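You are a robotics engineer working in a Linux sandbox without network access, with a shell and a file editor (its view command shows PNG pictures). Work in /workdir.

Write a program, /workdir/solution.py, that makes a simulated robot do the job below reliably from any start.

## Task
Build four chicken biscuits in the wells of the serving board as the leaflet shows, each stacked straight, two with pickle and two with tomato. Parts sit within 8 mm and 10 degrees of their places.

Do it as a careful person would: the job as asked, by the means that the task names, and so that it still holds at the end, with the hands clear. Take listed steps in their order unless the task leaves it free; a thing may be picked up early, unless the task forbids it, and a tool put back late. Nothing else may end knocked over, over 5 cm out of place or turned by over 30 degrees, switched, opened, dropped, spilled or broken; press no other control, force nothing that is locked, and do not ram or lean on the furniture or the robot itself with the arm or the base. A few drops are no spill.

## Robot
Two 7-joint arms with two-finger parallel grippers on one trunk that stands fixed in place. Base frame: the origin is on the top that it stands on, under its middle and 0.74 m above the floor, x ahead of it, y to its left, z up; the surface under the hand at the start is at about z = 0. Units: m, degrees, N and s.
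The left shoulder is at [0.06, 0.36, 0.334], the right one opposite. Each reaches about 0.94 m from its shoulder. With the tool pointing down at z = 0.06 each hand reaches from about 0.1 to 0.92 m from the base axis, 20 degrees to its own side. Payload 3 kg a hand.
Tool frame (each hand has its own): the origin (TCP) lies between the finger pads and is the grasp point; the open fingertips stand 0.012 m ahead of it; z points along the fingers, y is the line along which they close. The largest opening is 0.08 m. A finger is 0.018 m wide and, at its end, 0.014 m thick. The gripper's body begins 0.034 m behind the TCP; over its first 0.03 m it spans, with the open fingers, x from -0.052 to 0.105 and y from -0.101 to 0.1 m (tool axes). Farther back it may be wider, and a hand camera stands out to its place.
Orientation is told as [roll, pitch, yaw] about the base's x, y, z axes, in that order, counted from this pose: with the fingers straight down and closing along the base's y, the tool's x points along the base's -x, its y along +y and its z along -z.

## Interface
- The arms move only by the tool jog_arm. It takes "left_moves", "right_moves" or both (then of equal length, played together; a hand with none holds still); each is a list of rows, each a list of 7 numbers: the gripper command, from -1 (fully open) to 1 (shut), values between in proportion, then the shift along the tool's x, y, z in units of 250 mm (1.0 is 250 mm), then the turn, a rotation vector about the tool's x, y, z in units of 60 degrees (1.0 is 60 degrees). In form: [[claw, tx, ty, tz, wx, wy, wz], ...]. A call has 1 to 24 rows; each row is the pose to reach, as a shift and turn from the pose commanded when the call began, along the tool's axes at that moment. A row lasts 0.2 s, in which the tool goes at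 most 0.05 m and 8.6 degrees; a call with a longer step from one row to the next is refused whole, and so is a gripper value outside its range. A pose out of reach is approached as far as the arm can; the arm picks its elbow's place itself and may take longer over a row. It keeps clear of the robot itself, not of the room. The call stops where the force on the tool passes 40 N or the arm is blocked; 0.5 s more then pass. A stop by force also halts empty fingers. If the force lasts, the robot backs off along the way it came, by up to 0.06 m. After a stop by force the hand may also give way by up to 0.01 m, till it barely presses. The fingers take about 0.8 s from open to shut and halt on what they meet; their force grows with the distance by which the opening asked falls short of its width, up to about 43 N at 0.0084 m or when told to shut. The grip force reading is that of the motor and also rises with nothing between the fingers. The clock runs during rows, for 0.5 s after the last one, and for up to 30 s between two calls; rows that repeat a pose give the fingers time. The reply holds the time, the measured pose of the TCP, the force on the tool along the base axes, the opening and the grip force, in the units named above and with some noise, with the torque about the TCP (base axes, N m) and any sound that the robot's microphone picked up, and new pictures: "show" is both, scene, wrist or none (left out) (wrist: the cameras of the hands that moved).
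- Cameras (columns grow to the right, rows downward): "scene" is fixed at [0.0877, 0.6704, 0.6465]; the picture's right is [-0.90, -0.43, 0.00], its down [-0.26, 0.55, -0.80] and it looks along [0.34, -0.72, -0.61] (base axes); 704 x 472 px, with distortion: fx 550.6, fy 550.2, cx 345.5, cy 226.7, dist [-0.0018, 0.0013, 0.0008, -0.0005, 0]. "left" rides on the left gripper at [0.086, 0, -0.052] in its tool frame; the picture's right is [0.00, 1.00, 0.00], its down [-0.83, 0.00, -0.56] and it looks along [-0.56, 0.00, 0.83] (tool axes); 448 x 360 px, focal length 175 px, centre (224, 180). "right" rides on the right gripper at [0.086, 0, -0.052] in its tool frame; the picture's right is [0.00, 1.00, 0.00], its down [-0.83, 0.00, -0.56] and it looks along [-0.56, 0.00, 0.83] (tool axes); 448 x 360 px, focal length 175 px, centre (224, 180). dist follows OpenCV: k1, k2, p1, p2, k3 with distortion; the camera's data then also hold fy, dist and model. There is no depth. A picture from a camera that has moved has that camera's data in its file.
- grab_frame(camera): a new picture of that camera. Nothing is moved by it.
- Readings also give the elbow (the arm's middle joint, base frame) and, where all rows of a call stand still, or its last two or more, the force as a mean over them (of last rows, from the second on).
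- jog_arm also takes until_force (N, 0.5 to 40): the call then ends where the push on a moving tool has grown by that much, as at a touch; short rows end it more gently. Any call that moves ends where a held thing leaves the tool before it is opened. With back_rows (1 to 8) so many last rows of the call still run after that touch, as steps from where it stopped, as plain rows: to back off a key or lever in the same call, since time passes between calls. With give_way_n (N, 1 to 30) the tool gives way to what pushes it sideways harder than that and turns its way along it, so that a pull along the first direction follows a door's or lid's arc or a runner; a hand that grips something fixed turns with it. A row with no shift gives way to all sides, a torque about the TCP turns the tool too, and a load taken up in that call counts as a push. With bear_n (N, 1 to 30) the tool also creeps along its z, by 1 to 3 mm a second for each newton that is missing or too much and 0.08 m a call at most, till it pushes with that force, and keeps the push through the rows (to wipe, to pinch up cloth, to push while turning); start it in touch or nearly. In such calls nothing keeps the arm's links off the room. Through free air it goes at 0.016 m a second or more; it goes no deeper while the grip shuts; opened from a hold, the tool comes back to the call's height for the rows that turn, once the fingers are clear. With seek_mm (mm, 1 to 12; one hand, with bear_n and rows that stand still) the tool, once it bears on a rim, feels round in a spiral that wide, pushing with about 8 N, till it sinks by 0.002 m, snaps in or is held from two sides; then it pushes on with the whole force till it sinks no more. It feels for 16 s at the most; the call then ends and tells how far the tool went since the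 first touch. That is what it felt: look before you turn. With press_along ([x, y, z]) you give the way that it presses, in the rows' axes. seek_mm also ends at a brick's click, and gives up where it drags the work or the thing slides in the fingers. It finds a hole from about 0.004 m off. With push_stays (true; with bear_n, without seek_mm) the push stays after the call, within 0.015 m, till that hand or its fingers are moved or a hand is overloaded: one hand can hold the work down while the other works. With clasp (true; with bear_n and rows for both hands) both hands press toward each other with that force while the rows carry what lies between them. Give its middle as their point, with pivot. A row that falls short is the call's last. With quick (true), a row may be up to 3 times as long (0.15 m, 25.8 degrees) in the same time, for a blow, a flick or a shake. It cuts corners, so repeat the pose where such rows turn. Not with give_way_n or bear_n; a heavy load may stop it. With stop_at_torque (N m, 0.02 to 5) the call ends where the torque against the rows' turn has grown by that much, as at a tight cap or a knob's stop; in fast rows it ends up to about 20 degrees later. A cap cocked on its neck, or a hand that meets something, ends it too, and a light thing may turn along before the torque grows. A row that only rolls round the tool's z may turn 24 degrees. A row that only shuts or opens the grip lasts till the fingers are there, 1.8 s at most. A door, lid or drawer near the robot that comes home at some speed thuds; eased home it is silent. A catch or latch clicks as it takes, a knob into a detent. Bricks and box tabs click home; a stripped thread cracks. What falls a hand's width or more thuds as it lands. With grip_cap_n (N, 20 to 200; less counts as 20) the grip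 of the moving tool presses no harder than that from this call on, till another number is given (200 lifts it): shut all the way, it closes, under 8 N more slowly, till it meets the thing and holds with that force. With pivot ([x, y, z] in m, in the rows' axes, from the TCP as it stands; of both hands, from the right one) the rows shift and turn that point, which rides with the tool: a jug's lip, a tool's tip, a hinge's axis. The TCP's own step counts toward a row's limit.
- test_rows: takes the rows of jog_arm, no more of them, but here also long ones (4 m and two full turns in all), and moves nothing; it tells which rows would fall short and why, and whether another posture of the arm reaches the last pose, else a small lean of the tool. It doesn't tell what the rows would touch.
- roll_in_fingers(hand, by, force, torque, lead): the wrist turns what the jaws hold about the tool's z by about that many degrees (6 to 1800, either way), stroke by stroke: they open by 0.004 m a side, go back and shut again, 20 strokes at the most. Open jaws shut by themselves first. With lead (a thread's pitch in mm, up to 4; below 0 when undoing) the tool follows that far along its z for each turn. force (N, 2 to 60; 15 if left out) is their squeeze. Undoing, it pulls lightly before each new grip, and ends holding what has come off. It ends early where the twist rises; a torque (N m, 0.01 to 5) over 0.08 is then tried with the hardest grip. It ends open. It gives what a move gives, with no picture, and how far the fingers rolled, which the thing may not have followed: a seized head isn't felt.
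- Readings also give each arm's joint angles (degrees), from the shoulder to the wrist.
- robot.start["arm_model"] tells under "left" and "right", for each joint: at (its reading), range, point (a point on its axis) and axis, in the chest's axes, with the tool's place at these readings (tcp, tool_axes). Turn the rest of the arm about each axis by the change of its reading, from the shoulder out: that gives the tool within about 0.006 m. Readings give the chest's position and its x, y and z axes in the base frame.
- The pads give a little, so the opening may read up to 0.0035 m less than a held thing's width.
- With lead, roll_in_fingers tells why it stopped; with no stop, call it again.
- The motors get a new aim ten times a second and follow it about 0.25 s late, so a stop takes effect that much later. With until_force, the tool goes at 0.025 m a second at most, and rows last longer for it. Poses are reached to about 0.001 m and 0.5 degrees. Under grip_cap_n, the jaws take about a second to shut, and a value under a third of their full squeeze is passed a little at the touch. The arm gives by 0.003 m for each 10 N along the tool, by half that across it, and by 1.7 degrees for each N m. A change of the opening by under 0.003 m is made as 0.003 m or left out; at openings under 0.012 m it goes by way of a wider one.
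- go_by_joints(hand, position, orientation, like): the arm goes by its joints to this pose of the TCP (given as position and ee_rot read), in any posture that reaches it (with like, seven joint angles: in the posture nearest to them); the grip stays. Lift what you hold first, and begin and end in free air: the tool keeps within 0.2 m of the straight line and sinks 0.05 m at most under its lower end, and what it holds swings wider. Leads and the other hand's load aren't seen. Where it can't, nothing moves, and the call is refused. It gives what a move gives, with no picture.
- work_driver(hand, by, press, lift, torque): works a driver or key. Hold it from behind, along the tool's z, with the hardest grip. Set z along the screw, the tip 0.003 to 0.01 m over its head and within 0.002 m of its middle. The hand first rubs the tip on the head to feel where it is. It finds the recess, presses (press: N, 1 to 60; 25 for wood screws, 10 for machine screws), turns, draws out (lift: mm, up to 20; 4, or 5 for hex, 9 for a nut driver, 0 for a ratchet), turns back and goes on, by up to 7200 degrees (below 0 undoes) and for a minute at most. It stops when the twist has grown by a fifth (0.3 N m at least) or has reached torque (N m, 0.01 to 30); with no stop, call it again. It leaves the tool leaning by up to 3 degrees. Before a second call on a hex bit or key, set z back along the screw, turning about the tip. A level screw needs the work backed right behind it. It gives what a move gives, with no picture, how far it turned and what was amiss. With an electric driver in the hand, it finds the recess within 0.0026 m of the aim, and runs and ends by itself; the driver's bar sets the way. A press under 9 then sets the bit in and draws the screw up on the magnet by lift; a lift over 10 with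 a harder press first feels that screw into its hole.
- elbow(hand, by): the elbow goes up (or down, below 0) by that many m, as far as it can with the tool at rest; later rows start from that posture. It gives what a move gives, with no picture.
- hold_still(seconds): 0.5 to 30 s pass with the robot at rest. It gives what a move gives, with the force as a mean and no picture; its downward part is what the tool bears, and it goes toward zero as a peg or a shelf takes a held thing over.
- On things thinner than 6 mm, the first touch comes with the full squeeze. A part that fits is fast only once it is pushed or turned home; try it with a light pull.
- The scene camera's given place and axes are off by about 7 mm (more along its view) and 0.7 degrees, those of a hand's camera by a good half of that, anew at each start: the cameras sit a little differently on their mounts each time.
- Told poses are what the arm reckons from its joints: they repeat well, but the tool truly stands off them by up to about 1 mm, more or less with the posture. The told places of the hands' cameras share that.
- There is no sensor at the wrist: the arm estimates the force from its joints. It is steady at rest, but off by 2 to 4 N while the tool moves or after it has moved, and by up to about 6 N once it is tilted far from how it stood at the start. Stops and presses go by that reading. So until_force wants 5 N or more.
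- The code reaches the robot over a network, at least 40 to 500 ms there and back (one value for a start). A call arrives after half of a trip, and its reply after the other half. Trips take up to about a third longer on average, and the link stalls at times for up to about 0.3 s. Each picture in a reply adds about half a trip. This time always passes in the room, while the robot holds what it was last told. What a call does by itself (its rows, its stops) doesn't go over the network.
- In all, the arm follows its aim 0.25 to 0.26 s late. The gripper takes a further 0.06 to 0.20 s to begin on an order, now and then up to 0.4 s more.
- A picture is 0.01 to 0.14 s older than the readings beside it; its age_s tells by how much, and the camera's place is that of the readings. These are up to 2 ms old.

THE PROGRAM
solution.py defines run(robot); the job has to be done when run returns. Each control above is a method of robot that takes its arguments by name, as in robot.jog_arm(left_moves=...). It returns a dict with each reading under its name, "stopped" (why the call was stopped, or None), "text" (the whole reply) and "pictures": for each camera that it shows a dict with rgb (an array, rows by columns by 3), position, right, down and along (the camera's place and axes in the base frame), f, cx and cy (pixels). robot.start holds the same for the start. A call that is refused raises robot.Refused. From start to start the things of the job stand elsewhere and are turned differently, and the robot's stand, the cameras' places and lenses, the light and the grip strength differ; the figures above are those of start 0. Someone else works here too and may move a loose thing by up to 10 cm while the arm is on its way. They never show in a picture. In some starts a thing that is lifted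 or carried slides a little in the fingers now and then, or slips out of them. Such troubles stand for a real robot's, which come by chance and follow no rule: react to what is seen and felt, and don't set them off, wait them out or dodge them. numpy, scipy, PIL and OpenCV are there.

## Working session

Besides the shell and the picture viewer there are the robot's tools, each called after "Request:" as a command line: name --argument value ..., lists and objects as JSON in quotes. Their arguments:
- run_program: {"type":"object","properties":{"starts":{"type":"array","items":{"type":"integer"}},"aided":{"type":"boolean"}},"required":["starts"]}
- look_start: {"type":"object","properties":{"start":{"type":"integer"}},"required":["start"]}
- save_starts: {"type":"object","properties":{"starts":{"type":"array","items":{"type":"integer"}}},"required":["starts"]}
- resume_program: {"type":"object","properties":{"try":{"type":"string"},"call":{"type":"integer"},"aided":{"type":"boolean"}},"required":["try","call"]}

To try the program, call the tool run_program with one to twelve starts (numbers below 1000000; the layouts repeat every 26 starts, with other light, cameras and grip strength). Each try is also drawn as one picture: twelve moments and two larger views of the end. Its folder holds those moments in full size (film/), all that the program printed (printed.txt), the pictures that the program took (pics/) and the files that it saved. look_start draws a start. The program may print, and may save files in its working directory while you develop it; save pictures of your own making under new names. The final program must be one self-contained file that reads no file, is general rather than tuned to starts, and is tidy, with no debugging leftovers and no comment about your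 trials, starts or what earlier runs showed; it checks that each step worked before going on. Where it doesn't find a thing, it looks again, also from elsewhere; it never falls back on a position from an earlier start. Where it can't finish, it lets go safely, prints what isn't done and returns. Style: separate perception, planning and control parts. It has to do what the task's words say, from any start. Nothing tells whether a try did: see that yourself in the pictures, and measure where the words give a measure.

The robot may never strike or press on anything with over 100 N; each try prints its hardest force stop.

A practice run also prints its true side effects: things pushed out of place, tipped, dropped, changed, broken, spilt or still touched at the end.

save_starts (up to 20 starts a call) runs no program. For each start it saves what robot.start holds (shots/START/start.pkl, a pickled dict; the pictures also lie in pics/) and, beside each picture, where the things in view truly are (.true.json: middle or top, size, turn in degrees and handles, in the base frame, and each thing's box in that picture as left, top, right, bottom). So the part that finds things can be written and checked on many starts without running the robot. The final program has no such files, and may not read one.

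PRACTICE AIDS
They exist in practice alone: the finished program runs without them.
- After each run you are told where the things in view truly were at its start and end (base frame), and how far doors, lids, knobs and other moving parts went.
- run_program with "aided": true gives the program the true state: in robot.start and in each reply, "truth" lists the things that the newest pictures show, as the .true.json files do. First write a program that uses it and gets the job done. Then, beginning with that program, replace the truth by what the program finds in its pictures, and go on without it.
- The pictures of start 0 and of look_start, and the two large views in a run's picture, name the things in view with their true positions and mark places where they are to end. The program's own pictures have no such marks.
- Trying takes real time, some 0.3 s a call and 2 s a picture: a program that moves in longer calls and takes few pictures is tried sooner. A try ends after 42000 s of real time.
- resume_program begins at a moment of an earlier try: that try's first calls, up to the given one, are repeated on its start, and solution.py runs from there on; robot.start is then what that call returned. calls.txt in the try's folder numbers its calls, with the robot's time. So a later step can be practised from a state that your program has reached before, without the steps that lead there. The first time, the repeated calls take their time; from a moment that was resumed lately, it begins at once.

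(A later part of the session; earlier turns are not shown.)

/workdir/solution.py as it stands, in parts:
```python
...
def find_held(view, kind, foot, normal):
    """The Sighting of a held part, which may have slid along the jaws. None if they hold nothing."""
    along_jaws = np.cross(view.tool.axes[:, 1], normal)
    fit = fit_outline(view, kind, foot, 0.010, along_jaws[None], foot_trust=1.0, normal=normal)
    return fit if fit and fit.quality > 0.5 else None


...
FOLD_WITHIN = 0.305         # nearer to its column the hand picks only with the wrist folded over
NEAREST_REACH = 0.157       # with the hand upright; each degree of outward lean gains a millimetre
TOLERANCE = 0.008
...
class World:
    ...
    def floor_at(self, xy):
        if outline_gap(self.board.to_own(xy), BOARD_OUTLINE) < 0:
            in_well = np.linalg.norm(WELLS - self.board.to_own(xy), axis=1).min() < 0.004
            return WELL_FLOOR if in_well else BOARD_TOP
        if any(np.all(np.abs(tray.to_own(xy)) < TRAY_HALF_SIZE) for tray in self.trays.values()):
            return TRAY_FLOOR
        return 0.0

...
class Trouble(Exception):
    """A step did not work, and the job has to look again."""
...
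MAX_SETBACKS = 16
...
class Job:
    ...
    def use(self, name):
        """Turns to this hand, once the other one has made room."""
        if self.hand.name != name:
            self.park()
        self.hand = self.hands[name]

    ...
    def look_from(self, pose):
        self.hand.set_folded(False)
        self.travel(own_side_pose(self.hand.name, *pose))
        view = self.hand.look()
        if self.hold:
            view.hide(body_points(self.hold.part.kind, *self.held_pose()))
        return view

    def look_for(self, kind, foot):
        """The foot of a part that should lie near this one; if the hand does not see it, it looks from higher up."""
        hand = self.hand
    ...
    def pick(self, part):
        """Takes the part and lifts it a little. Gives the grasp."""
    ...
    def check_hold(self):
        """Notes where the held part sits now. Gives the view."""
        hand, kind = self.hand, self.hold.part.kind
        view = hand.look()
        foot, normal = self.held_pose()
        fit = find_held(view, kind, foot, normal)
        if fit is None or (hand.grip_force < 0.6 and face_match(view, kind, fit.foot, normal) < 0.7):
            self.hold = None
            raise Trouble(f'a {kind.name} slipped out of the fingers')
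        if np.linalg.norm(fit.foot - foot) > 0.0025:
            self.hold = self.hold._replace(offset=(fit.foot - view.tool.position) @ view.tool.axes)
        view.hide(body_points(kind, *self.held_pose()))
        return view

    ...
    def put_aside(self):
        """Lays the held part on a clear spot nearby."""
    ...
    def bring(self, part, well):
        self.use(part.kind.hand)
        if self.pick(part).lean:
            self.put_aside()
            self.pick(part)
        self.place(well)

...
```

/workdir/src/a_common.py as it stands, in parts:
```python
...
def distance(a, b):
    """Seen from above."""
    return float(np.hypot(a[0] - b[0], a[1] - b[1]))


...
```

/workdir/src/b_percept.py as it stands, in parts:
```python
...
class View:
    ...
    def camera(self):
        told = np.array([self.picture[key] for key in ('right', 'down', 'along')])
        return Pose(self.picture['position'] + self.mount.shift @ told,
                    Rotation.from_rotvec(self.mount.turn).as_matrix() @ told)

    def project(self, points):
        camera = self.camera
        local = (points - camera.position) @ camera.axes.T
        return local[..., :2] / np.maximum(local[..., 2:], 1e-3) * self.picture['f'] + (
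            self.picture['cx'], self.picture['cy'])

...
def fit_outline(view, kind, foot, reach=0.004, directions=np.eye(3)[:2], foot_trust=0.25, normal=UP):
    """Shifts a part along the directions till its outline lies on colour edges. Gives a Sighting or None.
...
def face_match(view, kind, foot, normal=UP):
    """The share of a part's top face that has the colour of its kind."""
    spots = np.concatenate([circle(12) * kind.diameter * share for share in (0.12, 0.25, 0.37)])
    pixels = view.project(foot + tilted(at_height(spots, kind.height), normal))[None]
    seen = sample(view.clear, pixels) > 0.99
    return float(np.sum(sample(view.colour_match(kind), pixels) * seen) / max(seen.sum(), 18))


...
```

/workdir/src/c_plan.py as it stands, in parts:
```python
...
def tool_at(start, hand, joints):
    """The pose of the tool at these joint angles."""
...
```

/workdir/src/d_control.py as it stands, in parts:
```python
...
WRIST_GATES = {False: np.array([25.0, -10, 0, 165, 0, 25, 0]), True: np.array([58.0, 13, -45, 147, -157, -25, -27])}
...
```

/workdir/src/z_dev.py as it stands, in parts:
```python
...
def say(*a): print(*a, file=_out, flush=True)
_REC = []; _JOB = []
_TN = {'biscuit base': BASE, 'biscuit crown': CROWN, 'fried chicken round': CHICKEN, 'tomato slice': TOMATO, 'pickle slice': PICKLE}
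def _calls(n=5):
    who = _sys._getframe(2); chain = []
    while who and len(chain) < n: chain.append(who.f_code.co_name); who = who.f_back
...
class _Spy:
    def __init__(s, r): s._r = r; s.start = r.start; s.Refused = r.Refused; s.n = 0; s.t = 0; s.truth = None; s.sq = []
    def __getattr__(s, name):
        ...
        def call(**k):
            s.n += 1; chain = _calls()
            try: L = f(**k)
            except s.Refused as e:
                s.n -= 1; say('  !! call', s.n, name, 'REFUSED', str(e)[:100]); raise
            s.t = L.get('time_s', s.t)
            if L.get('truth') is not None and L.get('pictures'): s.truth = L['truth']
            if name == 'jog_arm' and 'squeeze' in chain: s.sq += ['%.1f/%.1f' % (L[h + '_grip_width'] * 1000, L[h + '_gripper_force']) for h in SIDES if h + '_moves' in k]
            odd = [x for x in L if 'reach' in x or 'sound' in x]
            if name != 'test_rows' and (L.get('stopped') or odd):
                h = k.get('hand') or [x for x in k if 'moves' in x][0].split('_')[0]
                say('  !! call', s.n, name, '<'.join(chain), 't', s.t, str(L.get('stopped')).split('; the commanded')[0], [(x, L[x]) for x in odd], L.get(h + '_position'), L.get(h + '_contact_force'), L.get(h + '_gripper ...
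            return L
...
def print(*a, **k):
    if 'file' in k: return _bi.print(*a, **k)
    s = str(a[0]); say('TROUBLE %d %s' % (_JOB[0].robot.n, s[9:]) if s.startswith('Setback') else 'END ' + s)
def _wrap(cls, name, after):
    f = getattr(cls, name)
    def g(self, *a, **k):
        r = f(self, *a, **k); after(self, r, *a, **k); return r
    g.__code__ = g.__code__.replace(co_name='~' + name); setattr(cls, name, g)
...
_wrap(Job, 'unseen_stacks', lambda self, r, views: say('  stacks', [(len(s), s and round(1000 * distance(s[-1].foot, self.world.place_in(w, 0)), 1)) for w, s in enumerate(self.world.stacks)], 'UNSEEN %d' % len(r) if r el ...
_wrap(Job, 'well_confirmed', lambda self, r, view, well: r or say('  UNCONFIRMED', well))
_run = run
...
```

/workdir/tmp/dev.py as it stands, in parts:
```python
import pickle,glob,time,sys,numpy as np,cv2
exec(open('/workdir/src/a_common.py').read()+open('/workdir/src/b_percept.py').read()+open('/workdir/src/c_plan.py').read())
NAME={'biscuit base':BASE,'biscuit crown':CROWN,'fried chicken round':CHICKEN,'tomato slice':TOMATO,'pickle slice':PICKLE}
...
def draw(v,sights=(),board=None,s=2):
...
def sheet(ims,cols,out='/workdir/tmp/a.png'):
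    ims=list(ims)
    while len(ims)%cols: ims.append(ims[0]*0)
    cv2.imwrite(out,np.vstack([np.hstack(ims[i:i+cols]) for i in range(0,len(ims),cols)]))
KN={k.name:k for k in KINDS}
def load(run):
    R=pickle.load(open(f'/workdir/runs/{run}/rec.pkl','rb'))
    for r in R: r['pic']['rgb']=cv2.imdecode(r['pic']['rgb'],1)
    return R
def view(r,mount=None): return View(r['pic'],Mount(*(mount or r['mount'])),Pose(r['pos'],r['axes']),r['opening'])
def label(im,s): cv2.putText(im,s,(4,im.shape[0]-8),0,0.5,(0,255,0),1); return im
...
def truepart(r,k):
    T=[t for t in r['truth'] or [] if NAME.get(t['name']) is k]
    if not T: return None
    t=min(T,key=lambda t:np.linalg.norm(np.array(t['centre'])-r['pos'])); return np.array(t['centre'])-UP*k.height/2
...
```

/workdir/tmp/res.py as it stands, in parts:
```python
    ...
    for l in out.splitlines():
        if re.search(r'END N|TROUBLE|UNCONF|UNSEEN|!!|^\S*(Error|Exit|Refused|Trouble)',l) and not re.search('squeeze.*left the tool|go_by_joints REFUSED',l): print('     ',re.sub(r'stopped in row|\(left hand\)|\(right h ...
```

```bash
cd /workdir && cat > tmp/show.py <<'E'
"""python tmp/show.py run n n n ..."""
exec(open('/workdir/tmp/dev.py').read())
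R=load(sys.argv[1]); N=list(map(int,sys.argv[2:]))
sheet([label(cv2.resize(r['pic']['rgb'][...,::-1],None,fx=1.1,fy=1.1),'%d %s'%(r['n'],r['tag'])) for r in R if r['n'] in N],3)
E
grep -E "look_for|check_hold|survey" runs/030_start15/out.txt | awk '$1>=87 && $1<=200{printf "%s %s; ",$1,$2}'
```

```text
87 check_hold<place; 91 look_from<survey; 93 look_from<survey; 95 look_from<survey; 97 look_from<survey; 99 look_from<survey; 101 look_from<survey; 106 look_for<pick; 112 check_hold<pick; 116 look_from<survey; 118 look_from<survey; 120 look_from<survey; 122 look_from<survey; 124 look_from<survey; 126 look_from<survey; 131 look_for<pick; 137 check_hold<pick; 141 look_from<survey; 143 look_from<survey; 145 look_from<survey; 147 look_from<survey; 149 look_from<survey; 151 look_from<survey; 156 look_for<pick; 162 check_hold<pick; 165 check_hold<place; 169 look_from<survey; 171 look_from<survey; 173 look_from<survey; 175 look_from<survey; 177 look_from<survey; 179 look_from<survey; 184 look_for<pick; 196 check_hold<pick; 199 check_hold<place; 
```

```bash
cd /workdir && python - <<'E'
exec(open('/workdir/tmp/dev.py').read())
import os,collections
S=collections.defaultdict(list)
for d in sorted(glob.glob('/workdir/runs/02[89]*')+glob.glob('/workdir/runs/030*')):
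    R=load(os.path.basename(d))
    for r in R:
        if r['tag'].startswith('check_hold') and r['held']:
            k=KN[r['kind']]; f=truepart(r,k)
            if f is None: continue
            held=np.linalg.norm(f-r['pos'])<0.03
            v=view(r); foot=r['pos']+r['axes']@r['held'][0]; n=r['axes']@r['held'][1]
            fit=fit_outline(v,k,foot,0.010,np.cross(r['axes'][:,1],n)[None],foot_trust=1.0,normal=n)
            S[k.name,bool(held)].append((r['F'],fit.quality if fit else 0,face_match(v,k,fit.foot if fit else foot,n)))
for k,v in sorted(S.items()):
    v=np.array(v); print(k,len(v),*[n+str(np.percentile(v[:,i],[0,2,10,50,100]).round(2)) for i,n in enumerate(('F',' q',' face'))])
E
python - <<'E'
exec(open('/workdir/tmp/dev.py').read()+open('/workdir/src/d_control.py').read())
s=pickle.load(open(sorted(glob.glob('/workdir/shots/*/start.pkl'))[0],'rb'))
for t in np.linspace(0,1,9):
    p=tool_at(s,'left',WRIST_GATES[True]*(1-t)+t*WRIST_GATES[False]); print(p.position.round(3),'tilt %.0f'%np.degrees(np.arccos(-p.axes[2,2])))
E
```

```text
('biscuit base', False) 1 F[0.1 0.1 0.1 0.1 0.1]  q[0.41 0.41 0.41 0.41 0.41]  face[0.05 0.05 0.05 0.05 0.05]
('biscuit base', True) 207 F[1.  1.4 1.7 2.7 5.7]  q[0.45 0.67 0.76 0.87 0.99]  face[0.05 0.1  0.27 0.59 0.98]
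('biscuit crown', False) 48 F[0.   0.   1.74 3.05 5.4 ]  q[0.16 0.31 0.84 0.93 0.99]  face[0.   0.03 0.75 0.86 0.99]
('biscuit crown', True) 151 F[1.3 1.6 1.8 2.7 6.1]  q[0.68 0.76 0.82 0.92 0.99]  face[0.48 0.54 0.65 0.79 0.94]
('chicken round', False) 1 F[0. 0. 0. 0. 0.]  q[0.42 0.42 0.42 0.42 0.42]  face[0. 0. 0. 0. 0.]
('chicken round', True) 184 F[1.  1.3 1.7 2.4 4.5]  q[0.62 0.7  0.74 0.85 0.96]  face[0.72 0.74 0.82 0.89 1.  ]
('pickle slice', True) 93 F[0.  0.1 0.2 0.5 1.5]  q[0.74 0.82 0.89 0.96 0.99]  face[0.92 1.   1.   1.   1.  ]
('tomato slice', True) 92 F[0.2 0.2 0.5 0.9 1.8]  q[0.8  0.87 0.93 0.97 0.99]  face[0.8  0.86 0.88 0.93 0.99]
[0.327 0.265 0.107] tilt 1
[0.343 0.205 0.107] tilt 11
[0.37  0.165 0.116] tilt 18
[0.398 0.147 0.129] tilt 22
[0.42  0.147 0.14 ] tilt 23
[0.43  0.161 0.146] tilt 20
[0.426 0.181 0.147] tilt 16
[0.408 0.2   0.144] tilt 9
[0.378 0.212 0.139] tilt nan<stdin>:4: RuntimeWarning: invalid value encountered in arccos
```

```bash
cd /workdir && cat > tmp/sub.py <<'E'
def sub(f,a,b):
    s=open(f).read(); assert s.count(a)==1,(f,a,s.count(a)); open(f,'w').write(s.replace(a,b))
A,B,C,D,J,Z=['/workdir/src/'+x+'.py' for x in ('a_common','b_percept','c_plan','d_control','e_job','z_dev')]
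E
python - <<'E'
exec(open('/workdir/tmp/sub.py').read())
sub(B,'''which may have slid along the jaws. None if they hold nothing."""''','''which may have slid along the jaws. None if it is gone or askew."""''')
sub(B,"    return fit if fit and fit.quality > 0.5 else None","    return fit if fit and fit.quality > 0.56 else None")
sub(J,'''        if fit is None or (hand.grip_force < 0.6 and face_match(view, kind, fit.foot, normal) < 0.7):
            self.hold = None
            raise Trouble(f'a {kind.name} slipped out of the fingers')
''','''        if hand.grip_force < 0.6 and face_match(view, kind, fit.foot if fit else foot, normal) < 0.7:
            self.hold = None
            raise Trouble(f'a {kind.name} slipped out of the fingers')
        if not fit:
            raise Trouble(f'a {kind.name} sits askew in the fingers')
''')
sub(J,'''        if self.hold:
            self.check_hold()
            self.put_aside()
''','''        if self.hold:
            with suppress(Trouble):
                self.check_hold()
        if self.hold:
            self.put_aside()
''')
sub(J,'''        self.use(part.kind.hand)
        if self.pick(part).lean:
''','''        """A part that lay aslant, or that only a leaning hand could reach, is laid flat and taken anew."""
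        self.use(part.kind.hand)
        propped_up = part in self.world.loose and part.foot[2] > self.world.floor_at(part.foot)
        if self.pick(part).lean or propped_up:
''')
sub(C,"NEAREST_REACH = 0.157","NEAREST_REACH = 0.159")
sub(Z,"            try: L = f(**k)\n","""            if STRESS and name == 'jog_arm' and _JOB[0].hold and 'set_down' not in chain and 'put_aside' not in chain and 'withdraw' not in chain and s.dropped is not _JOB[0].hold.part:
                rows = [v for x, v in k.items() if 'moves' in x][0]
                for i in range(len(rows) - 2):
                    if s.rng.random() < STRESS:
                        for r in rows[i:i + 2]: r[0] -= 0.15
                        s.dropped = _JOB[0].hold.part; say('  DROP call', s.n, s.dropped.kind.name, 'row', i, 'of', len(rows), chain[2:4]); break
            try: L = f(**k)
""")
sub(Z,"s.truth = None; s.sq = []","s.truth = None; s.sq = []; s.dropped = None; s.rng = np.random.default_rng(int(r.start['left_position'][0] * 1e4) + SEED)")
sub(Z,"_REC = []; _JOB = []\n","_REC = []; _JOB = []\nSTRESS, SEED = @STRESS@, @SEED@\nif STRESS: MAX_SETBACKS = 30\n")
sub(Z,"_wrap(Job, 'well_confirmed'","""_wrap(Job, 'survey', lambda self, r, *a: [say('  ODD', t['name'], t['centre'], 'tilt', t['tilt']) for t in {t['name'] + str(t['centre']): t for q in _REC[-7:] for t in q['truth'] or []}.values() if t['name'] in _TN and t['tilt'] > 7])
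_wrap(Job, 'well_confirmed'""")
E
cat > mk.sh <<'E'
cd /workdir; if [ "$1" = final ]; then cat src/[a-e]_*.py > solution.py; else (cat src/[a-e]_*.py; sed "s/@STRESS@/${1:-0}/;s/@SEED@/${2:-0}/" src/z_dev.py) > solution.py; fi; python -m py_compile solution.py && wc -l solution.py
E
sed -i "s/END N|TROUBLE|UNCONF/END N|DROP|ODD|TROUBLE|UNCONF/; s/'squeeze.\*left the tool|/'left the tool|/" tmp/res.py; sh mk.sh 0.03
```

```text
1394 solution.py
```

Request:
run_program --starts '[24,25,26,27,28,29]' --aided true

```text
start 24: the program ran to its end; ended at 1022 s after 610 calls; force stops 0; side effects: none; picture: runs/031_start24/film.png
truly, at the start (base frame, m): serving board middle [0.362, 0.041, 0.009], turned -88.0 degrees; biscuit base middle [0.184, 0.288, 0.012], turned -97.0 degrees; fried chicken round middle [0.147, -0.139, 0.013], turned -62.0 degrees; pickle slice middle [0.142, -0.239, 0.008], turned -31.0 degrees; biscuit crown middle [0.196, 0.387, 0.015], turned -4.0 degrees; biscuit base middle [0.253, 0.279, 0.012], turned -30.0 degrees; fried chicken round middle [0.217, -0.142, 0.013], turned 5.0 degrees; tomato slice middle [0.212, -0.242, 0.008], turned 36.0 degrees; biscuit crown middle [0.266, 0.378, 0.015], turned 63.0 degrees; biscuit base middle [0.323, 0.27, 0.012], turned 37.0 degrees; fried chicken round middle [0.287, -0.146, 0.013], turned 72.0 degrees; tomato slice middle [0.282, -0.245, 0.008], turned 103.0 degrees; biscuit crown middle [0.335, 0.37, 0.015], turned 130.0 degrees; biscuit base middle [0.392, 0.262, 0.012], turned 104.0 degrees; fried chicken round middle [0.357, -0.149, 0.013], turned 139.0 degrees; pickle slice middle [0.352, -0.249, 0.008], turned 170.0 degrees
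truly, at the end (base frame, m): serving board middle [0.362, 0.041, 0.009], turned -88.0 degrees; biscuit base middle [0.275, 0.087, 0.022], turned 135.0 degrees; fried chicken round middle [0.279, -0.014, 0.038], turned 109.0 degrees; biscuit crown middle [0.276, 0.087, 0.066], turned -164.0 degrees; biscuit base middle [0.376, 0.091, 0.022], turned -168.0 degrees; fried chicken round middle [0.381, -0.009, 0.038], turned 141.0 degrees; tomato slice middle [0.281, -0.013, 0.051], turned 158.0 degrees; biscuit crown middle [0.375, 0.092, 0.066], turned -77.0 degrees; biscuit base middle [0.279, -0.013, 0.022], turned -56.0 degrees; fried chicken round middle [0.276, 0.088, 0.038], turned 34.0 degrees; biscuit crown middle [0.279, -0.013, 0.066], turned -82.0 degrees; biscuit base middle [0.379, -0.009, 0.022], turned 84.0 degrees; fried chicken round middle [0.376, 0.092, 0.038], turned 169.0 degrees; biscuit crown middle [0.378, -0.008, 0.066], turned 177.0 degrees; corn cob middle [0.417, -0.364, 0.038], turned 110.0 degrees; corn cob middle [0.417, -0.432, 0.038], turned 150.0 degrees

start 25: the program ran to its end; ended at 1234 s after 896 calls; force stops 0; side effects: none; picture: runs/031_start25/film.png
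truly, at the start (base frame, m): serving board middle [0.316, 0.06, 0.009], turned -85.0 degrees; biscuit base middle [0.234, 0.279, 0.012], turned -80.0 degrees; fried chicken round middle [0.186, -0.149, 0.013], turned -60.0 degrees; pickle slice middle [0.185, -0.249, 0.008], turned -29.0 degrees; biscuit crown middle [0.216, 0.378, 0.015], turned 13.0 degrees; biscuit base middle [0.303, 0.292, 0.012], turned -13.0 degrees; fried chicken round middle [0.256, -0.15, 0.013], turned 7.0 degrees; tomato slice middle [0.255, -0.25, 0.008], turned 38.0 degrees; biscuit crown middle [0.285, 0.39, 0.015], turned 80.0 degrees; biscuit base middle [0.372, 0.304, 0.012], turned 54.0 degrees; fried chicken round middle [0.326, -0.151, 0.013], turned 74.0 degrees; tomato slice middle [0.325, -0.251, 0.008], turned 105.0 degrees; biscuit crown middle [0.354, 0.403, 0.015], turned 147.0 degrees; biscuit base middle [0.441, 0.317, 0.012], turned 121.0 degrees; fried chicken round middle [0.396, -0.152, 0.013], turned 141.0 degrees; pickle slice middle [0.395, -0.252, 0.008], turned 172.0 degrees
truly, at the end (base frame, m): serving board middle [0.316, 0.06, 0.009], turned -84.0 degrees; biscuit base middle [0.228, 0.104, 0.022], turned 118.0 degrees; fried chicken round middle [0.238, 0.002, 0.038], turned 31.0 degrees; biscuit crown middle [0.228, 0.101, 0.066], turned -146.0 degrees; biscuit base middle [0.328, 0.113, 0.022], turned -14.0 degrees; fried chicken round middle [0.336, 0.012, 0.038], turned 173.0 degrees; biscuit crown middle [0.328, 0.111, 0.066], turned -78.0 degrees; biscuit base middle [0.238, 0.003, 0.022], turned 71.0 degrees; fried chicken round middle [0.227, 0.101, 0.038], turned 169.0 degrees; biscuit crown middle [0.239, 0.0, 0.066], turned -11.0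 degrees; biscuit base middle [0.338, 0.011, 0.022], turned 111.0 degrees; fried chicken round middle [0.325, 0.111, 0.038], turned -157.0 degrees; biscuit crown middle [0.336, 0.011, 0.066], turned -126.0 degrees; corn cob middle [0.417, -0.364, 0.038], turned 110.0 degrees; corn cob middle [0.417, -0.432, 0.038], turned 150.0 degrees; corn cob middle [0.335, -0.364, 0.038], turned 30.0 degrees

start 26: the program ran to its end; ended at 1284 s after 806 calls; force stops 0; side effects: none; picture: runs/031_start26/film.png
truly, at the start (base frame, m): serving board middle [0.322, -0.05, 0.009], turned -82.0 degrees; biscuit base middle [0.202, 0.161, 0.012], turned -95.0 degrees; fried chicken round middle [0.232, -0.25, 0.013], turned -58.0 degrees; pickle slice middle [0.234, -0.35, 0.008], turned -27.0 degrees; biscuit crown middle [0.211, 0.261, 0.015], turned -2.0 degrees; biscuit base middle [0.272, 0.155, 0.012], turned -28.0 degrees; fried chicken round middle [0.302, -0.248, 0.013], turned 9.0 degrees; tomato slice middle [0.304, -0.348, 0.008], turned 40.0 degrees; biscuit crown middle [0.281, 0.254, 0.015], turned 65.0 degrees; biscuit base middle [0.341, 0.148, 0.012], turned 39.0 degrees; fried chicken round middle [0.372, -0.246, 0.013], turned 76.0 degrees; tomato slice middle [0.374, -0.346, 0.008], turned 107.0 degrees; biscuit crown middle [0.35, 0.248, 0.015], turned 132.0 degrees; biscuit base middle [0.411, 0.142, 0.012], turned 106.0 degrees; fried chicken round middle [0.442, -0.245, 0.013], turned 143.0 degrees; pickle slice middle [0.444, -0.345, 0.008], turned 174.0 degrees
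truly, at the end (base frame, m): serving board middle [0.322, -0.05, 0.009], turned -82.0 degrees; biscuit base middle [0.23, -0.013, 0.022], turned 59.0 degrees; fried chicken round middle [0.244, -0.112, 0.038], turned 169.0 degrees; pickle slice middle [0.23, -0.013, 0.051], turned -170.0 degrees; biscuit crown middle [0.23, -0.014, 0.066], turned -142.0 degrees; biscuit base middle [0.33, 0.001, 0.022], turned -164.0 degrees; fried chicken round middle [0.23, -0.014, 0.038], turned 142.0 degrees; tomato slice middle [0.244, -0.113, 0.051], turned 157.0 degrees; biscuit crown middle [0.329, 0.001, 0.066], turned -19.0 degrees; biscuit base middle [0.245, -0.112, 0.022], turned -1.0 degrees; fried chicken round middle [0.345, -0.099, 0.038], turned 117.0 degrees; tomato slice middle [0.329, 0.001, 0.051], turned 167.0 degrees; biscuit crown middle [0.243, -0.113, 0.066], turned 152.0 degrees; biscuit base middle [0.343, -0.098, 0.022], turned 132.0 degrees; fried chicken round middle [0.328, 0.0, 0.038], turned 144.0 degrees; pickle slice middle [0.344, -0.098, 0.051], turned -176.0 degrees

start 27: the program ran to its end; ended at 1416 s after 1082 calls; force stops 0; side effects: none; picture: runs/031_start27/film.png
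truly, at the start (base frame, m): serving board middle [0.325, 0.038, 0.009], turned -87.0 degrees; biscuit base middle [0.233, 0.246, 0.012], turned -88.0 degrees; fried chicken round middle [0.206, -0.148, 0.013], turned -59.0 degrees; pickle slice middle [0.207, -0.248, 0.008], turned -28.0 degrees; biscuit crown middle [0.229, 0.346, 0.015], turned 5.0 degrees; biscuit base middle [0.303, 0.249, 0.012], turned -21.0 degrees; fried chicken round middle [0.276, -0.148, 0.013], turned 8.0 degrees; tomato slice middle [0.277, -0.248, 0.008], turned 39.0 degrees; biscuit crown middle [0.299, 0.349, 0.015], turned 72.0 degrees; biscuit base middle [0.373, 0.252, 0.012], turned 46.0 degrees; fried chicken round middle [0.346, -0.148, 0.013], turned 75.0 degrees; tomato slice middle [0.347, -0.248, 0.008], turned 106.0 degrees; biscuit crown middle [0.369, 0.352, 0.015], turned 139.0 degrees; biscuit base middle [0.443, 0.255, 0.012], turned 113.0 degrees; fried chicken round middle [0.416, -0.147, 0.013], turned 142.0 degrees; pickle slice middle [0.417, -0.247, 0.008], turned 173.0 degrees
truly, at the end (base frame, m): serving board middle [0.325, 0.038, 0.009], turned -87.0 degrees; biscuit base middle [0.239, 0.084, 0.022], turned 116.0 degrees; fried chicken round middle [0.245, -0.016, 0.039], turned 86.0 degrees; pickle slice middle [0.342, -0.011, 0.051], turned 125.0 degrees; biscuit crown middle [0.229, 0.346, 0.015], turned 5.0 degrees; biscuit base middle [0.341, 0.089, 0.022], turned 38.0 degrees; fried chicken round middle [0.344, -0.011, 0.038], turned 144.0 degrees; tomato slice middle [0.243, -0.016, 0.051], turned 152.0 degrees; biscuit crown middle [0.299, 0.349, 0.015], turned 72.0 degrees; biscuit base middle [0.246, -0.016, 0.022], turned 77.0 degrees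; fried chicken round middle [0.239, 0.084, 0.039], turned 115.0 degrees; tomato slice middle [0.339, 0.09, 0.051], turned 153.0 degrees; biscuit crown middle [0.403, 0.107, 0.021], turned 141.0 degrees; biscuit base middle [0.344, -0.01, 0.022], turned 114.0 degrees; fried chicken round middle [0.338, 0.09, 0.039], turned 143.0 degrees; pickle slice middle [0.238, 0.084, 0.051], turned 173.0 degrees

start 28: the program ran to its end; ended at 948 s after 786 calls; force stops 0; side effects: none; picture: runs/031_start28/film.png
truly, at the start (base frame, m): serving board middle [0.302, -0.042, 0.009], turned -97.0 degrees; biscuit base middle [0.189, 0.149, 0.012], turned -85.0 degrees; fried chicken round middle [0.233, -0.241, 0.013], turned -58.0 degrees; pickle slice middle [0.233, -0.341, 0.008], turned -27.0 degrees; biscuit crown middle [0.18, 0.248, 0.015], turned 8.0 degrees; biscuit base middle [0.258, 0.155, 0.012], turned -18.0 degrees; fried chicken round middle [0.303, -0.24, 0.013], turned 9.0 degrees; tomato slice middle [0.303, -0.34, 0.008], turned 40.0 degrees; biscuit crown middle [0.25, 0.254, 0.015], turned 75.0 degrees; biscuit base middle [0.328, 0.161, 0.012], turned 49.0 degrees; fried chicken round middle [0.373, -0.24, 0.013], turned 76.0 degrees; tomato slice middle [0.373, -0.34, 0.008], turned 107.0 degrees; biscuit crown middle [0.32, 0.26, 0.015], turned 142.0 degrees; biscuit base middle [0.398, 0.167, 0.012], turned 116.0 degrees; fried chicken round middle [0.443, -0.239, 0.013], turned 143.0 degrees; pickle slice middle [0.443, -0.339, 0.008], turned 174.0 degrees
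truly, at the end (base frame, m): serving board middle [0.302, -0.042, 0.009], turned -97.0 degrees; biscuit base middle [0.224, 0.018, 0.022], turned 124.0 degrees; fried chicken round middle [0.211, -0.081, 0.038], turned 87.0 degrees; pickle slice middle [0.31, -0.093, 0.051], turned 107.0 degrees; biscuit crown middle [0.224, 0.019, 0.066], turned -139.0 degrees; biscuit base middle [0.323, 0.005, 0.022], turned -152.0 degrees; fried chicken round middle [0.31, -0.093, 0.038], turned 162.0 degrees; tomato slice middle [0.21, -0.081, 0.051], turned 165.0 degrees; biscuit crown middle [0.322, 0.005, 0.066], turned -76.0 degrees; biscuit base middle [0.21, -0.081, 0.022], turned 79.0 degrees; fried chicken round middle [0.223, 0.019, 0.038], turned -160.0 degrees; tomato slice middle [0.322, 0.006, 0.051], turned 167.0 degrees; biscuit crown middle [0.212, -0.081, 0.066], turned -7.0 degrees; biscuit base middle [0.308, -0.091, 0.022], turned 59.0 degrees; fried chicken round middle [0.323, 0.007, 0.038], turned 143.0 degrees; pickle slice middle [0.225, 0.018, 0.051], turned -157.0 degrees

start 29: the program ran to its end; ended at 986 s after 699 calls; force stops 0; side effects: none; picture: runs/031_start29/film.png
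truly, at the start (base frame, m): serving board middle [0.361, -0.048, 0.009], turned -96.0 degrees; biscuit base middle [0.191, 0.213, 0.012], turned -108.0 degrees; fried chicken round middle [0.251, -0.243, 0.013], turned -58.0 degrees; pickle slice middle [0.253, -0.343, 0.008], turned -27.0 degrees; biscuit crown middle [0.222, 0.309, 0.015], turned -15.0 degrees; biscuit base middle [0.258, 0.192, 0.012], turned -41.0 degrees; fried chicken round middle [0.321, -0.241, 0.013], turned 9.0 degrees; tomato slice middle [0.323, -0.341, 0.008], turned 40.0 degrees; biscuit crown middle [0.289, 0.287, 0.015], turned 52.0 degrees; biscuit base middle [0.325, 0.17, 0.012], turned 26.0 degrees; fried chicken round middle [0.391, -0.239, 0.013], turned 76.0 degrees; tomato slice middle [0.393, -0.339, 0.008], turned 107.0 degrees; biscuit crown middle [0.355, 0.265, 0.015], turned 119.0 degrees; biscuit base middle [0.391, 0.149, 0.012], turned 93.0 degrees; fried chicken round middle [0.461, -0.238, 0.013], turned 143.0 degrees; pickle slice middle [0.463, -0.338, 0.008], turned 174.0 degrees
truly, at the end (base frame, m): serving board middle [0.361, -0.049, 0.009], turned -96.0 degrees; biscuit base middle [0.282, 0.01, 0.022], turned 120.0 degrees; fried chicken round middle [0.271, -0.092, 0.038], turned 90.0 degrees; pickle slice middle [0.37, -0.106, 0.05], turned 107.0 degrees; biscuit crown middle [0.281, 0.01, 0.066], turned -147.0 degrees; biscuit base middle [0.381, 0.001, 0.022], turned -159.0 degrees; fried chicken round middle [0.371, -0.103, 0.038], turned 154.0 degrees; tomato slice middle [0.269, -0.092, 0.051], turned -169.0 degrees; biscuit crown middle [0.381, -0.001, 0.066], turned -71.0 degrees; biscuit base middle [0.272, -0.091, 0.022], turned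 -53.0 degrees; fried chicken round middle [0.281, 0.01, 0.038], turned -1.0 degrees; biscuit crown middle [0.272, -0.091, 0.066], turned 34.0 degrees; biscuit base middle [0.371, -0.101, 0.022], turned 83.0 degrees; fried chicken round middle [0.379, 0.0, 0.038], turned 176.0 degrees; biscuit crown middle [0.37, -0.102, 0.065], turned 175.0 degrees; corn cob middle [0.417, -0.464, 0.038], turned 110.0 degrees
```

```bash
cd /workdir; python tmp/res.py 031 | grep -v "slipped out" | sed 's/DROP call/DROP/; s/biscuit //; s/row [0-9]* of [0-9]* //' | cut -c1-150 | awk '!/DROP/{print; next} {n++} END{print n, "drops"}'; grep -c DROP runs/031*/out.txt
```

```text
031_start24 t 1016 placed 15 max 2.4 tilt 180 placings 16 board err 0.6 slid ['392:slice x1 z-0 t179']
      TROUBLE 288 a chicken round sits askew in the fingers.
      !! call 294  _jog<move<set_down<put_aside<withdraw t 510.3  2 : the force on the tool changed by as much as was asked [] [0.3147, -0.1429, 0.032
      TROUBLE 294 the right hand was  2 : the force on the tool changed by as much as was asked; the commanded pose now lies on the row's line, as far
      ODD tomato slice [0.323, -0.052, 0.021] tilt 180
      ODD tomato slice [0.374, 0.091, 0.051] tilt 180
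031_start25 t 1230 placed 15 max 3.6 tilt 0 placings 16 board err 1.4 slid ['831:crown x-6 z3 t2']
      ODD fried chicken round [0.387, -0.086, 0.016] tilt 20
      TROUBLE 181 a chicken round sits askew in the fingers.
      TROUBLE 296 a chicken round sits askew in the fingers.
      TROUBLE 335 a chicken round sits askew in the fingers.
      ODD fried chicken round [0.262, 0.081, 0.034] tilt 23
      TROUBLE 371 a chicken round sits askew in the fingers.
      ODD fried chicken round [0.302, -0.068, 0.015] tilt 17
      !! call 550  _jog<move<pick<bring<build t 750.4  6 : the force on the tool changed by as much as was asked [] [0.3018, -0.0609, 0.0285] [0.6, 0.
      TROUBLE 550 the right hand was  6 : the force on the tool changed by as much as was asked; the commanded pose now lies on the row's line, as far
      ODD fried chicken round [0.303, -0.068, 0.015] tilt 17
      TROUBLE 831 a crown sits askew in the fingers.
031_start26 t 1279 placed 15 max 2.5 tilt 0 placings 16 board err 1.0 slid ['605:slice x-4 z1 t1']
      !! call 82  _jog<move<pick<bring<build t 137.1  5 : the force on the tool changed by as much as was asked [] [0.4098, 0.1252, 0.0237] [-0.1, 2.3
      TROUBLE 82 the left hand was  5 : the force on the tool changed by as much as was asked; the commanded pose now lies on the row's line, as far a
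      TROUBLE 305 a chicken round sits askew in the fingers.
      TROUBLE 350 a chicken round sits askew in the fingers.
      ODD fried chicken round [0.348, -0.175, 0.015] tilt 17
      !! call 432  _jog<move<pick<bring<build t 694.0  6 : the force on the tool changed by as much as was asked [] [0.3487, -0.1782, 0.0238] [0.9, 0.
      TROUBLE 432 the right hand was  6 : the force on the tool changed by as much as was asked; the commanded pose now lies on the row's line, as far
      ODD fried chicken round [0.348, -0.175, 0.015] tilt 17
      !! call 455  _jog<move<pick<bring<build t 732.2  6 : the force on the tool changed by as much as was asked [] [0.3493, -0.1782, 0.0237] [0.1, -0
      TROUBLE 455 the right hand was  6 : the force on the tool changed by as much as was asked; the commanded pose now lies on the row's line, as far
      ODD fried chicken round [0.348, -0.175, 0.015] tilt 17
      TROUBLE 482 a chicken round sits askew in the fingers.
031_start27 t 1405 placed 12 max 3.6 tilt 0 placings 14 board err 2.8 slid []
      TROUBLE 92 a base is not where it should be.
      TROUBLE 394 a crown sits askew in the fingers.
      ODD crown [0.296, 0.109, 0.044] tilt 52
      TROUBLE 449 a crown sits askew in the fingers.
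      ODD crown [0.401, 0.107, 0.022] tilt 29
      !! call 503  _jog<move<pick<bring<build t 688.7  6 : the force on the tool changed by as much as was asked [] [0.3953, 0.1081, 0.0282] [3.0, 3.3
      TROUBLE 503 the left hand was  6 : the force on the tool changed by as much as was asked; the commanded pose now lies on the row's line, as far 
      ODD crown [0.401, 0.107, 0.022] tilt 28
      !! call 526  _jog<move<pick<bring<build t 717.1  6 : the force on the tool changed by as much as was asked [] [0.3954, 0.1063, 0.0296] [1.9, -0.
      TROUBLE 526 the left hand was  6 : the force on the tool changed by as much as was asked; the commanded pose now lies on the row's line, as far 
      ODD crown [0.401, 0.107, 0.022] tilt 28
      !! call 549  _jog<move<pick<bring<build t 745.6  6 : the force on the tool changed by as much as was asked [] [0.3956, 0.1061, 0.0296] [1.8, -1.
      TROUBLE 549 the left hand was  6 : the force on the tool changed by as much as was asked; the commanded pose now lies on the row's line, as far 
      ODD crown [0.401, 0.107, 0.022] tilt 28
      !! call 572  _jog<move<pick<bring<build t 774.1  6 : the force on the tool changed by as much as was asked [] [0.3959, 0.107, 0.0299] [2.9, -0.1
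      TROUBLE 572 the left hand was  6 : the force on the tool changed by as much as was asked; the commanded pose now lies on the row's line, as far 
      ODD crown [0.401, 0.107, 0.022] tilt 28
      !! call 595  _jog<move<pick<bring<build t 802.1  6 : the force on the tool changed by as much as was asked [] [0.3956, 0.1054, 0.0298] [1.2, 1.7
      TROUBLE 595 the left hand was  6 : the force on the tool changed by as much as was asked; the commanded pose now lies on the row's line, as far 
      ODD crown [0.401, 0.107, 0.022] tilt 28
      !! call 618  _jog<move<pick<bring<build t 831.2  6 : the force on the tool changed by as much as was asked [] [0.3949, 0.106, 0.0294] [2.4, 1.3,
      TROUBLE 618 the left hand was  6 : the force on the tool changed by as much as was asked; the commanded pose now lies on the row's line, as far 
      ODD crown [0.401, 0.107, 0.022] tilt 28
      !! call 641  _jog<move<pick<bring<build t 859.9  6 : the force on the tool changed by as much as was asked [] [0.3959, 0.1079, 0.0295] [0.8, 0.0
      TROUBLE 641 the left hand was  6 : the force on the tool changed by as much as was asked; the commanded pose now lies on the row's line, as far 
      ODD crown [0.401, 0.107, 0.022] tilt 28
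      !! call 664  _jog<move<pick<bring<build t 888.6  6 : the force on the tool changed by as much as was asked [] [0.3958, 0.106, 0.0298] [0.6, 0.1,
      TROUBLE 664 the left hand was  6 : the force on the tool changed by as much as was asked; the commanded pose now lies on the row's line, as far 
      ODD crown [0.402, 0.107, 0.022] tilt 28
      !! call 687  _jog<move<pick<bring<build t 917.6  6 : the force on the tool changed by as much as was asked [] [0.3967, 0.1057, 0.0297] [2.8, 0.0
      TROUBLE 687 the left hand was  6 : the force on the tool changed by as much as was asked; the commanded pose now lies on the row's line, as far 
      ODD crown [0.402, 0.107, 0.022] tilt 28
      !! call 710  _jog<move<pick<bring<build t 946.9  6 : the force on the tool changed by as much as was asked [] [0.3966, 0.107, 0.0294] [1.3, -0.8
      TROUBLE 710 the left hand was  6 : the force on the tool changed by as much as was asked; the commanded pose now lies on the row's line, as far 
      ODD crown [0.402, 0.107, 0.022] tilt 28
      !! call 733  _jog<move<pick<bring<build t 975.6  6 : the force on the tool changed by as much as was asked [] [0.3961, 0.1063, 0.0293] [1.1, 0.6
      TROUBLE 733 the left hand was  6 : the force on the tool changed by as much as was asked; the commanded pose now lies on the row's line, as far 
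      ODD crown [0.402, 0.107, 0.022] tilt 28
      !! call 756  _jog<move<pick<bring<build t 1004.3  6 : the force on the tool changed by as much as was asked [] [0.3961, 0.1057, 0.0296] [0.8, 0.
      TROUBLE 756 the left hand was  6 : the force on the tool changed by as much as was asked; the commanded pose now lies on the row's line, as far 
      ODD crown [0.402, 0.107, 0.022] tilt 28
      !! call 779  _jog<move<pick<bring<build t 1033.4  6 : the force on the tool changed by as much as was asked [] [0.3962, 0.1067, 0.0293] [2.6, -0
      TROUBLE 779 the left hand was  6 : the force on the tool changed by as much as was asked; the commanded pose now lies on the row's line, as far 
      ODD crown [0.402, 0.107, 0.021] tilt 28
      !! call 802  _jog<move<pick<bring<build t 1062.1  6 : the force on the tool changed by as much as was asked [] [0.3959, 0.1065, 0.0294] [-0.4, 1
      TROUBLE 802 the left hand was  6 : the force on the tool changed by as much as was asked; the commanded pose now lies on the row's line, as far 
      ODD crown [0.402, 0.107, 0.021] tilt 27
      !! call 825  _jog<move<pick<bring<build t 1091.2  6 : the force on the tool changed by as much as was asked [] [0.397, 0.1065, 0.029] [1.4, 0.2,
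      TROUBLE 825 the left hand was  6 : the force on the tool changed by as much as was asked; the commanded pose now lies on the row's line, as far 
      ODD crown [0.402, 0.107, 0.021] tilt 27
      !! call 848  _jog<move<pick<bring<build t 1119.8  6 : the force on the tool changed by as much as was asked [] [0.3955, 0.1066, 0.0293] [1.8, 0.
      TROUBLE 848 the left hand was  6 : the force on the tool changed by as much as was asked; the commanded pose now lies on the row's line, as far 
      ODD crown [0.402, 0.107, 0.021] tilt 27
      !! call 871  _jog<move<pick<bring<build t 1147.9  6 : the force on the tool changed by as much as was asked [] [0.3978, 0.1079, 0.0295] [0.7, 1.
      TROUBLE 871 the left hand was  6 : the force on the tool changed by as much as was asked; the commanded pose now lies on the row's line, as far 
      ODD crown [0.402, 0.107, 0.021] tilt 27
      !! call 894  _jog<move<pick<bring<build t 1176.6  6 : the force on the tool changed by as much as was asked [] [0.396, 0.1068, 0.0292] [1.9, -1.
      TROUBLE 894 the left hand was  6 : the force on the tool changed by as much as was asked; the commanded pose now lies on the row's line, as far 
      ODD crown [0.402, 0.107, 0.021] tilt 27
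      !! call 917  _jog<move<pick<bring<build t 1205.7  6 : the force on the tool changed by as much as was asked [] [0.3972, 0.1056, 0.029] [1.2, -0.
      TROUBLE 917 the left hand was  6 : the force on the tool changed by as much as was asked; the commanded pose now lies on the row's line, as far 
      ODD crown [0.402, 0.107, 0.021] tilt 27
      !! call 940  _jog<move<pick<bring<build t 1235.0  6 : the force on the tool changed by as much as was asked [] [0.3954, 0.1059, 0.0293] [2.1, 1.
      TROUBLE 940 the left hand was  6 : the force on the tool changed by as much as was asked; the commanded pose now lies on the row's line, as far 
      ODD crown [0.402, 0.107, 0.021] tilt 27
      !! call 963  _jog<move<pick<bring<build t 1263.8  6 : the force on the tool changed by as much as was asked [] [0.3956, 0.1065, 0.0292] [1.0, 0.
      TROUBLE 963 the left hand was  6 : the force on the tool changed by as much as was asked; the commanded pose now lies on the row's line, as far 
      ODD crown [0.402, 0.107, 0.021] tilt 27
      !! call 986  _jog<move<pick<bring<build t 1292.8  6 : the force on the tool changed by as much as was asked [] [0.3971, 0.1051, 0.0291] [1.4, 2.
      TROUBLE 986 the left hand was  6 : the force on the tool changed by as much as was asked; the commanded pose now lies on the row's line, as far 
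      ODD crown [0.402, 0.107, 0.021] tilt 27
      !! call 1009  _jog<move<pick<bring<build t 1321.7  6 : the force on the tool changed by as much as was asked [] [0.3962, 0.1064, 0.0294] [0.8, 2
      TROUBLE 1009 the left hand was  6 : the force on the tool changed by as much as was asked; the commanded pose now lies on the row's line, as far
      ODD crown [0.402, 0.107, 0.021] tilt 27
      !! call 1032  _jog<move<pick<bring<build t 1350.4  6 : the force on the tool changed by as much as was asked [] [0.3946, 0.1069, 0.0293] [1.1, 0
      TROUBLE 1032 the left hand was  6 : the force on the tool changed by as much as was asked; the commanded pose now lies on the row's line, as far
      ODD crown [0.403, 0.107, 0.021] tilt 27
      !! call 1055  _jog<move<pick<bring<build t 1379.5  6 : the force on the tool changed by as much as was asked [] [0.3968, 0.1051, 0.0294] [0.9, 0
      TROUBLE 1055 the left hand was  6 : the force on the tool changed by as much as was asked; the commanded pose now lies on the row's line, as far
      ODD crown [0.403, 0.107, 0.021] tilt 27
      !! call 1078  _jog<move<pick<bring<build t 1408.6  6 : the force on the tool changed by as much as was asked [] [0.3975, 0.1056, 0.0292] [2.0, 1
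      TROUBLE 1078 the left hand was  6 : the force on the tool changed by as much as was asked; the commanded pose now lies on the row's line, as far
      END Not done: stack 1 (with tomato slice) lacks its crown; stack 3 (with pickle slice) lacks its biscuit crown; stack 4 (with tomato slice) lack
031_start28 t 944 placed 15 max 3.7 tilt 0 placings 16 board err 1.0 slid ['589:slice x-5 z0 t0', '768:crown x-4 z-0 t0']
      ODD base [0.375, 0.072, 0.017] tilt 22
      TROUBLE 59 a base sits askew in the fingers.
      ODD fried chicken round [0.288, -0.063, 0.035] tilt 27
      ODD fried chicken round [0.38, -0.104, 0.017] tilt 24
      TROUBLE 326 a chicken round sits askew in the fingers.
      TROUBLE 665 a crown sits askew in the fingers.
031_start29 t 980 placed 15 max 5.7 tilt 0 placings 17 board err 0.4 slid []
      ODD base [0.314, 0.075, 0.018] tilt 24
      TROUBLE 80 a base sits askew in the fingers.
      ODD fried chicken round [0.415, -0.036, 0.032] tilt 18
      TROUBLE 207 a chicken round sits askew in the fingers.
44 drops
runs/031_start24/out.txt:4
runs/031_start25/out.txt:10
runs/031_start26/out.txt:9
runs/031_start27/out.txt:4
runs/031_start28/out.txt:10
runs/031_start29/out.txt:7
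```

```bash
cd /workdir && cat > tmp/odd.py <<'E'
exec(open('/workdir/tmp/dev.py').read())
import os
def cases(pre,lo=7,hi=200):
    out=[]
    for d in [d for p in pre for d in sorted(glob.glob(f'/workdir/runs/{p}*'))]:
        R=load(os.path.basename(d)); G=[];cur=[]
        for r in R:
            if r['tag']=='look_from<survey': cur.append(r)
            elif cur:
                if r['tag'].startswith('look_from<find_board'): cur.append(r)
                G.append(cur); cur=[]
        seen=[]
        for g in G:
            for t in {t['name']+str(t['centre']):t for q in g for t in q['truth'] or []}.values():
                if t['name'] in NAME and lo<t['tilt']<hi and NAME[t['name']].hand==g[0]['hand'] and all(np.linalg.norm(np.array(t['centre'])-s)>0.004 for s in seen):
                    seen.append(np.array(t['centre'])); out.append((os.path.basename(d),g,t))
    return out
def crop(v,c,h=40,s=3,sights=()):
    im=draw(v,sights,s=s); p=(v.project(np.array(c))*s).astype(int)
    im=cv2.copyMakeBorder(im,h*s,h*s,h*s,h*s,0); return im[max(p[1],0):max(p[1],0)+2*h*s,max(p[0],0):max(p[0],0)+2*h*s]
if __name__=='__main__':
    ims=[]
    for d,g,t in cases(['030_start15','031']):
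        V=sorted([view(r) for r in g],key=lambda v:distance(v.camera.position,t['centre']))
        ims.append(label(crop(V[0],t['centre']).copy(),'%s %d tilt %d'%(d[-2:],g[0]['n'],t['tilt'])))
    sheet(ims,6); print(len(ims))
E
python tmp/odd.py; grep -B3 -E "askew" runs/031_start2[456]/out.txt | grep -E "check_hold|DROP" | cut -d/ -f2- | sed 's/\/out.txt//' | cut -c1-190
```

```text
13
031_start24-  DROP call 287 chicken round row 2 of 9 ['travel', 'hover_over']
031_start24-    288 check_hold<place t 500 r [0.3041, -0.0126, 0.0906] w 0.0533 F 0.1 en round [0.381, -0.009, 0.039] rel [-77.2, 3.4, 59.7] tilt 0 
031_start25-    181 check_hold<pick t 252 r [0.3907, -0.0854, 0.0573] w 0.0536 F 2.0 en round [0.386, -0.085, 0.052] rel [4.7, 0.4, 13.8] tilt 21 56.0/0.1 53.6/1.5 62.6/0.0 55.7/0.1 53.6/1.9
031_start25-  DROP call 295 chicken round row 9 of 12 ['travel', 'hover_over']
031_start25-    296 check_hold<place t 401 r [0.2505, 0.1017, 0.0913] w 0.0542 F 0.0 en round [0.266, 0.051, 0.026] rel [-15.2, -50.6, 73.9] tilt 0 
031_start25-  DROP call 334 chicken round row 8 of 13 ['travel', 'hover_over']
031_start25-    335 check_hold<place t 455 r [0.2514, 0.1022, 0.0916] w 0.0536 F 0.1 en round [0.262, 0.081, 0.034] rel [-10.7, -20.9, 66.2] tilt 23 
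031_start25-    371 check_hold<pick t 502 r [0.263, 0.0829, 0.0724] w 0.0536 F 3.2 en round [0.263, 0.083, 0.069] rel [0.1, 0.1, 11.9] tilt 21 56.5/0.0 54.2/1.6 63.2/0.1 55.1/0.0 53.6/3.1
031_start25-    831 check_hold<place t 1163 l [0.2457, 0.1008, 0.1174] w 0.0525 F 2.2 it crown [0.252, 0.1, 0.107] rel [-6.3, -0.9, 21.4] tilt 2 
031_start26-  DROP call 301 chicken round row 2 of 7 ['set_folded', 'place']
031_start26-    305 check_hold<place t 490 r [0.2552, -0.0129, 0.0907] w 0.0518 F 0.0 en round [0.328, 0.0, 0.039] rel [-72.9, 13.1, 60.1] tilt 0 
031_start26-  DROP call 349 chicken round row 5 of 9 ['travel', 'hover_over']
031_start26-    350 check_hold<place t 564 r [0.2548, -0.0136, 0.0904] w 0.0535 F 0.0 en round [0.328, 0.0, 0.039] rel [-73.3, 13.2, 59.9] tilt 0 
031_start26-    482 check_hold<pick t 774 r [0.3493, -0.1776, 0.0592] w 0.0538 F 2.2 en round [0.347, -0.175, 0.05] rel [3.4, -0.7, 17.7] tilt 17 55.8/0.1 53.8/3.0
```

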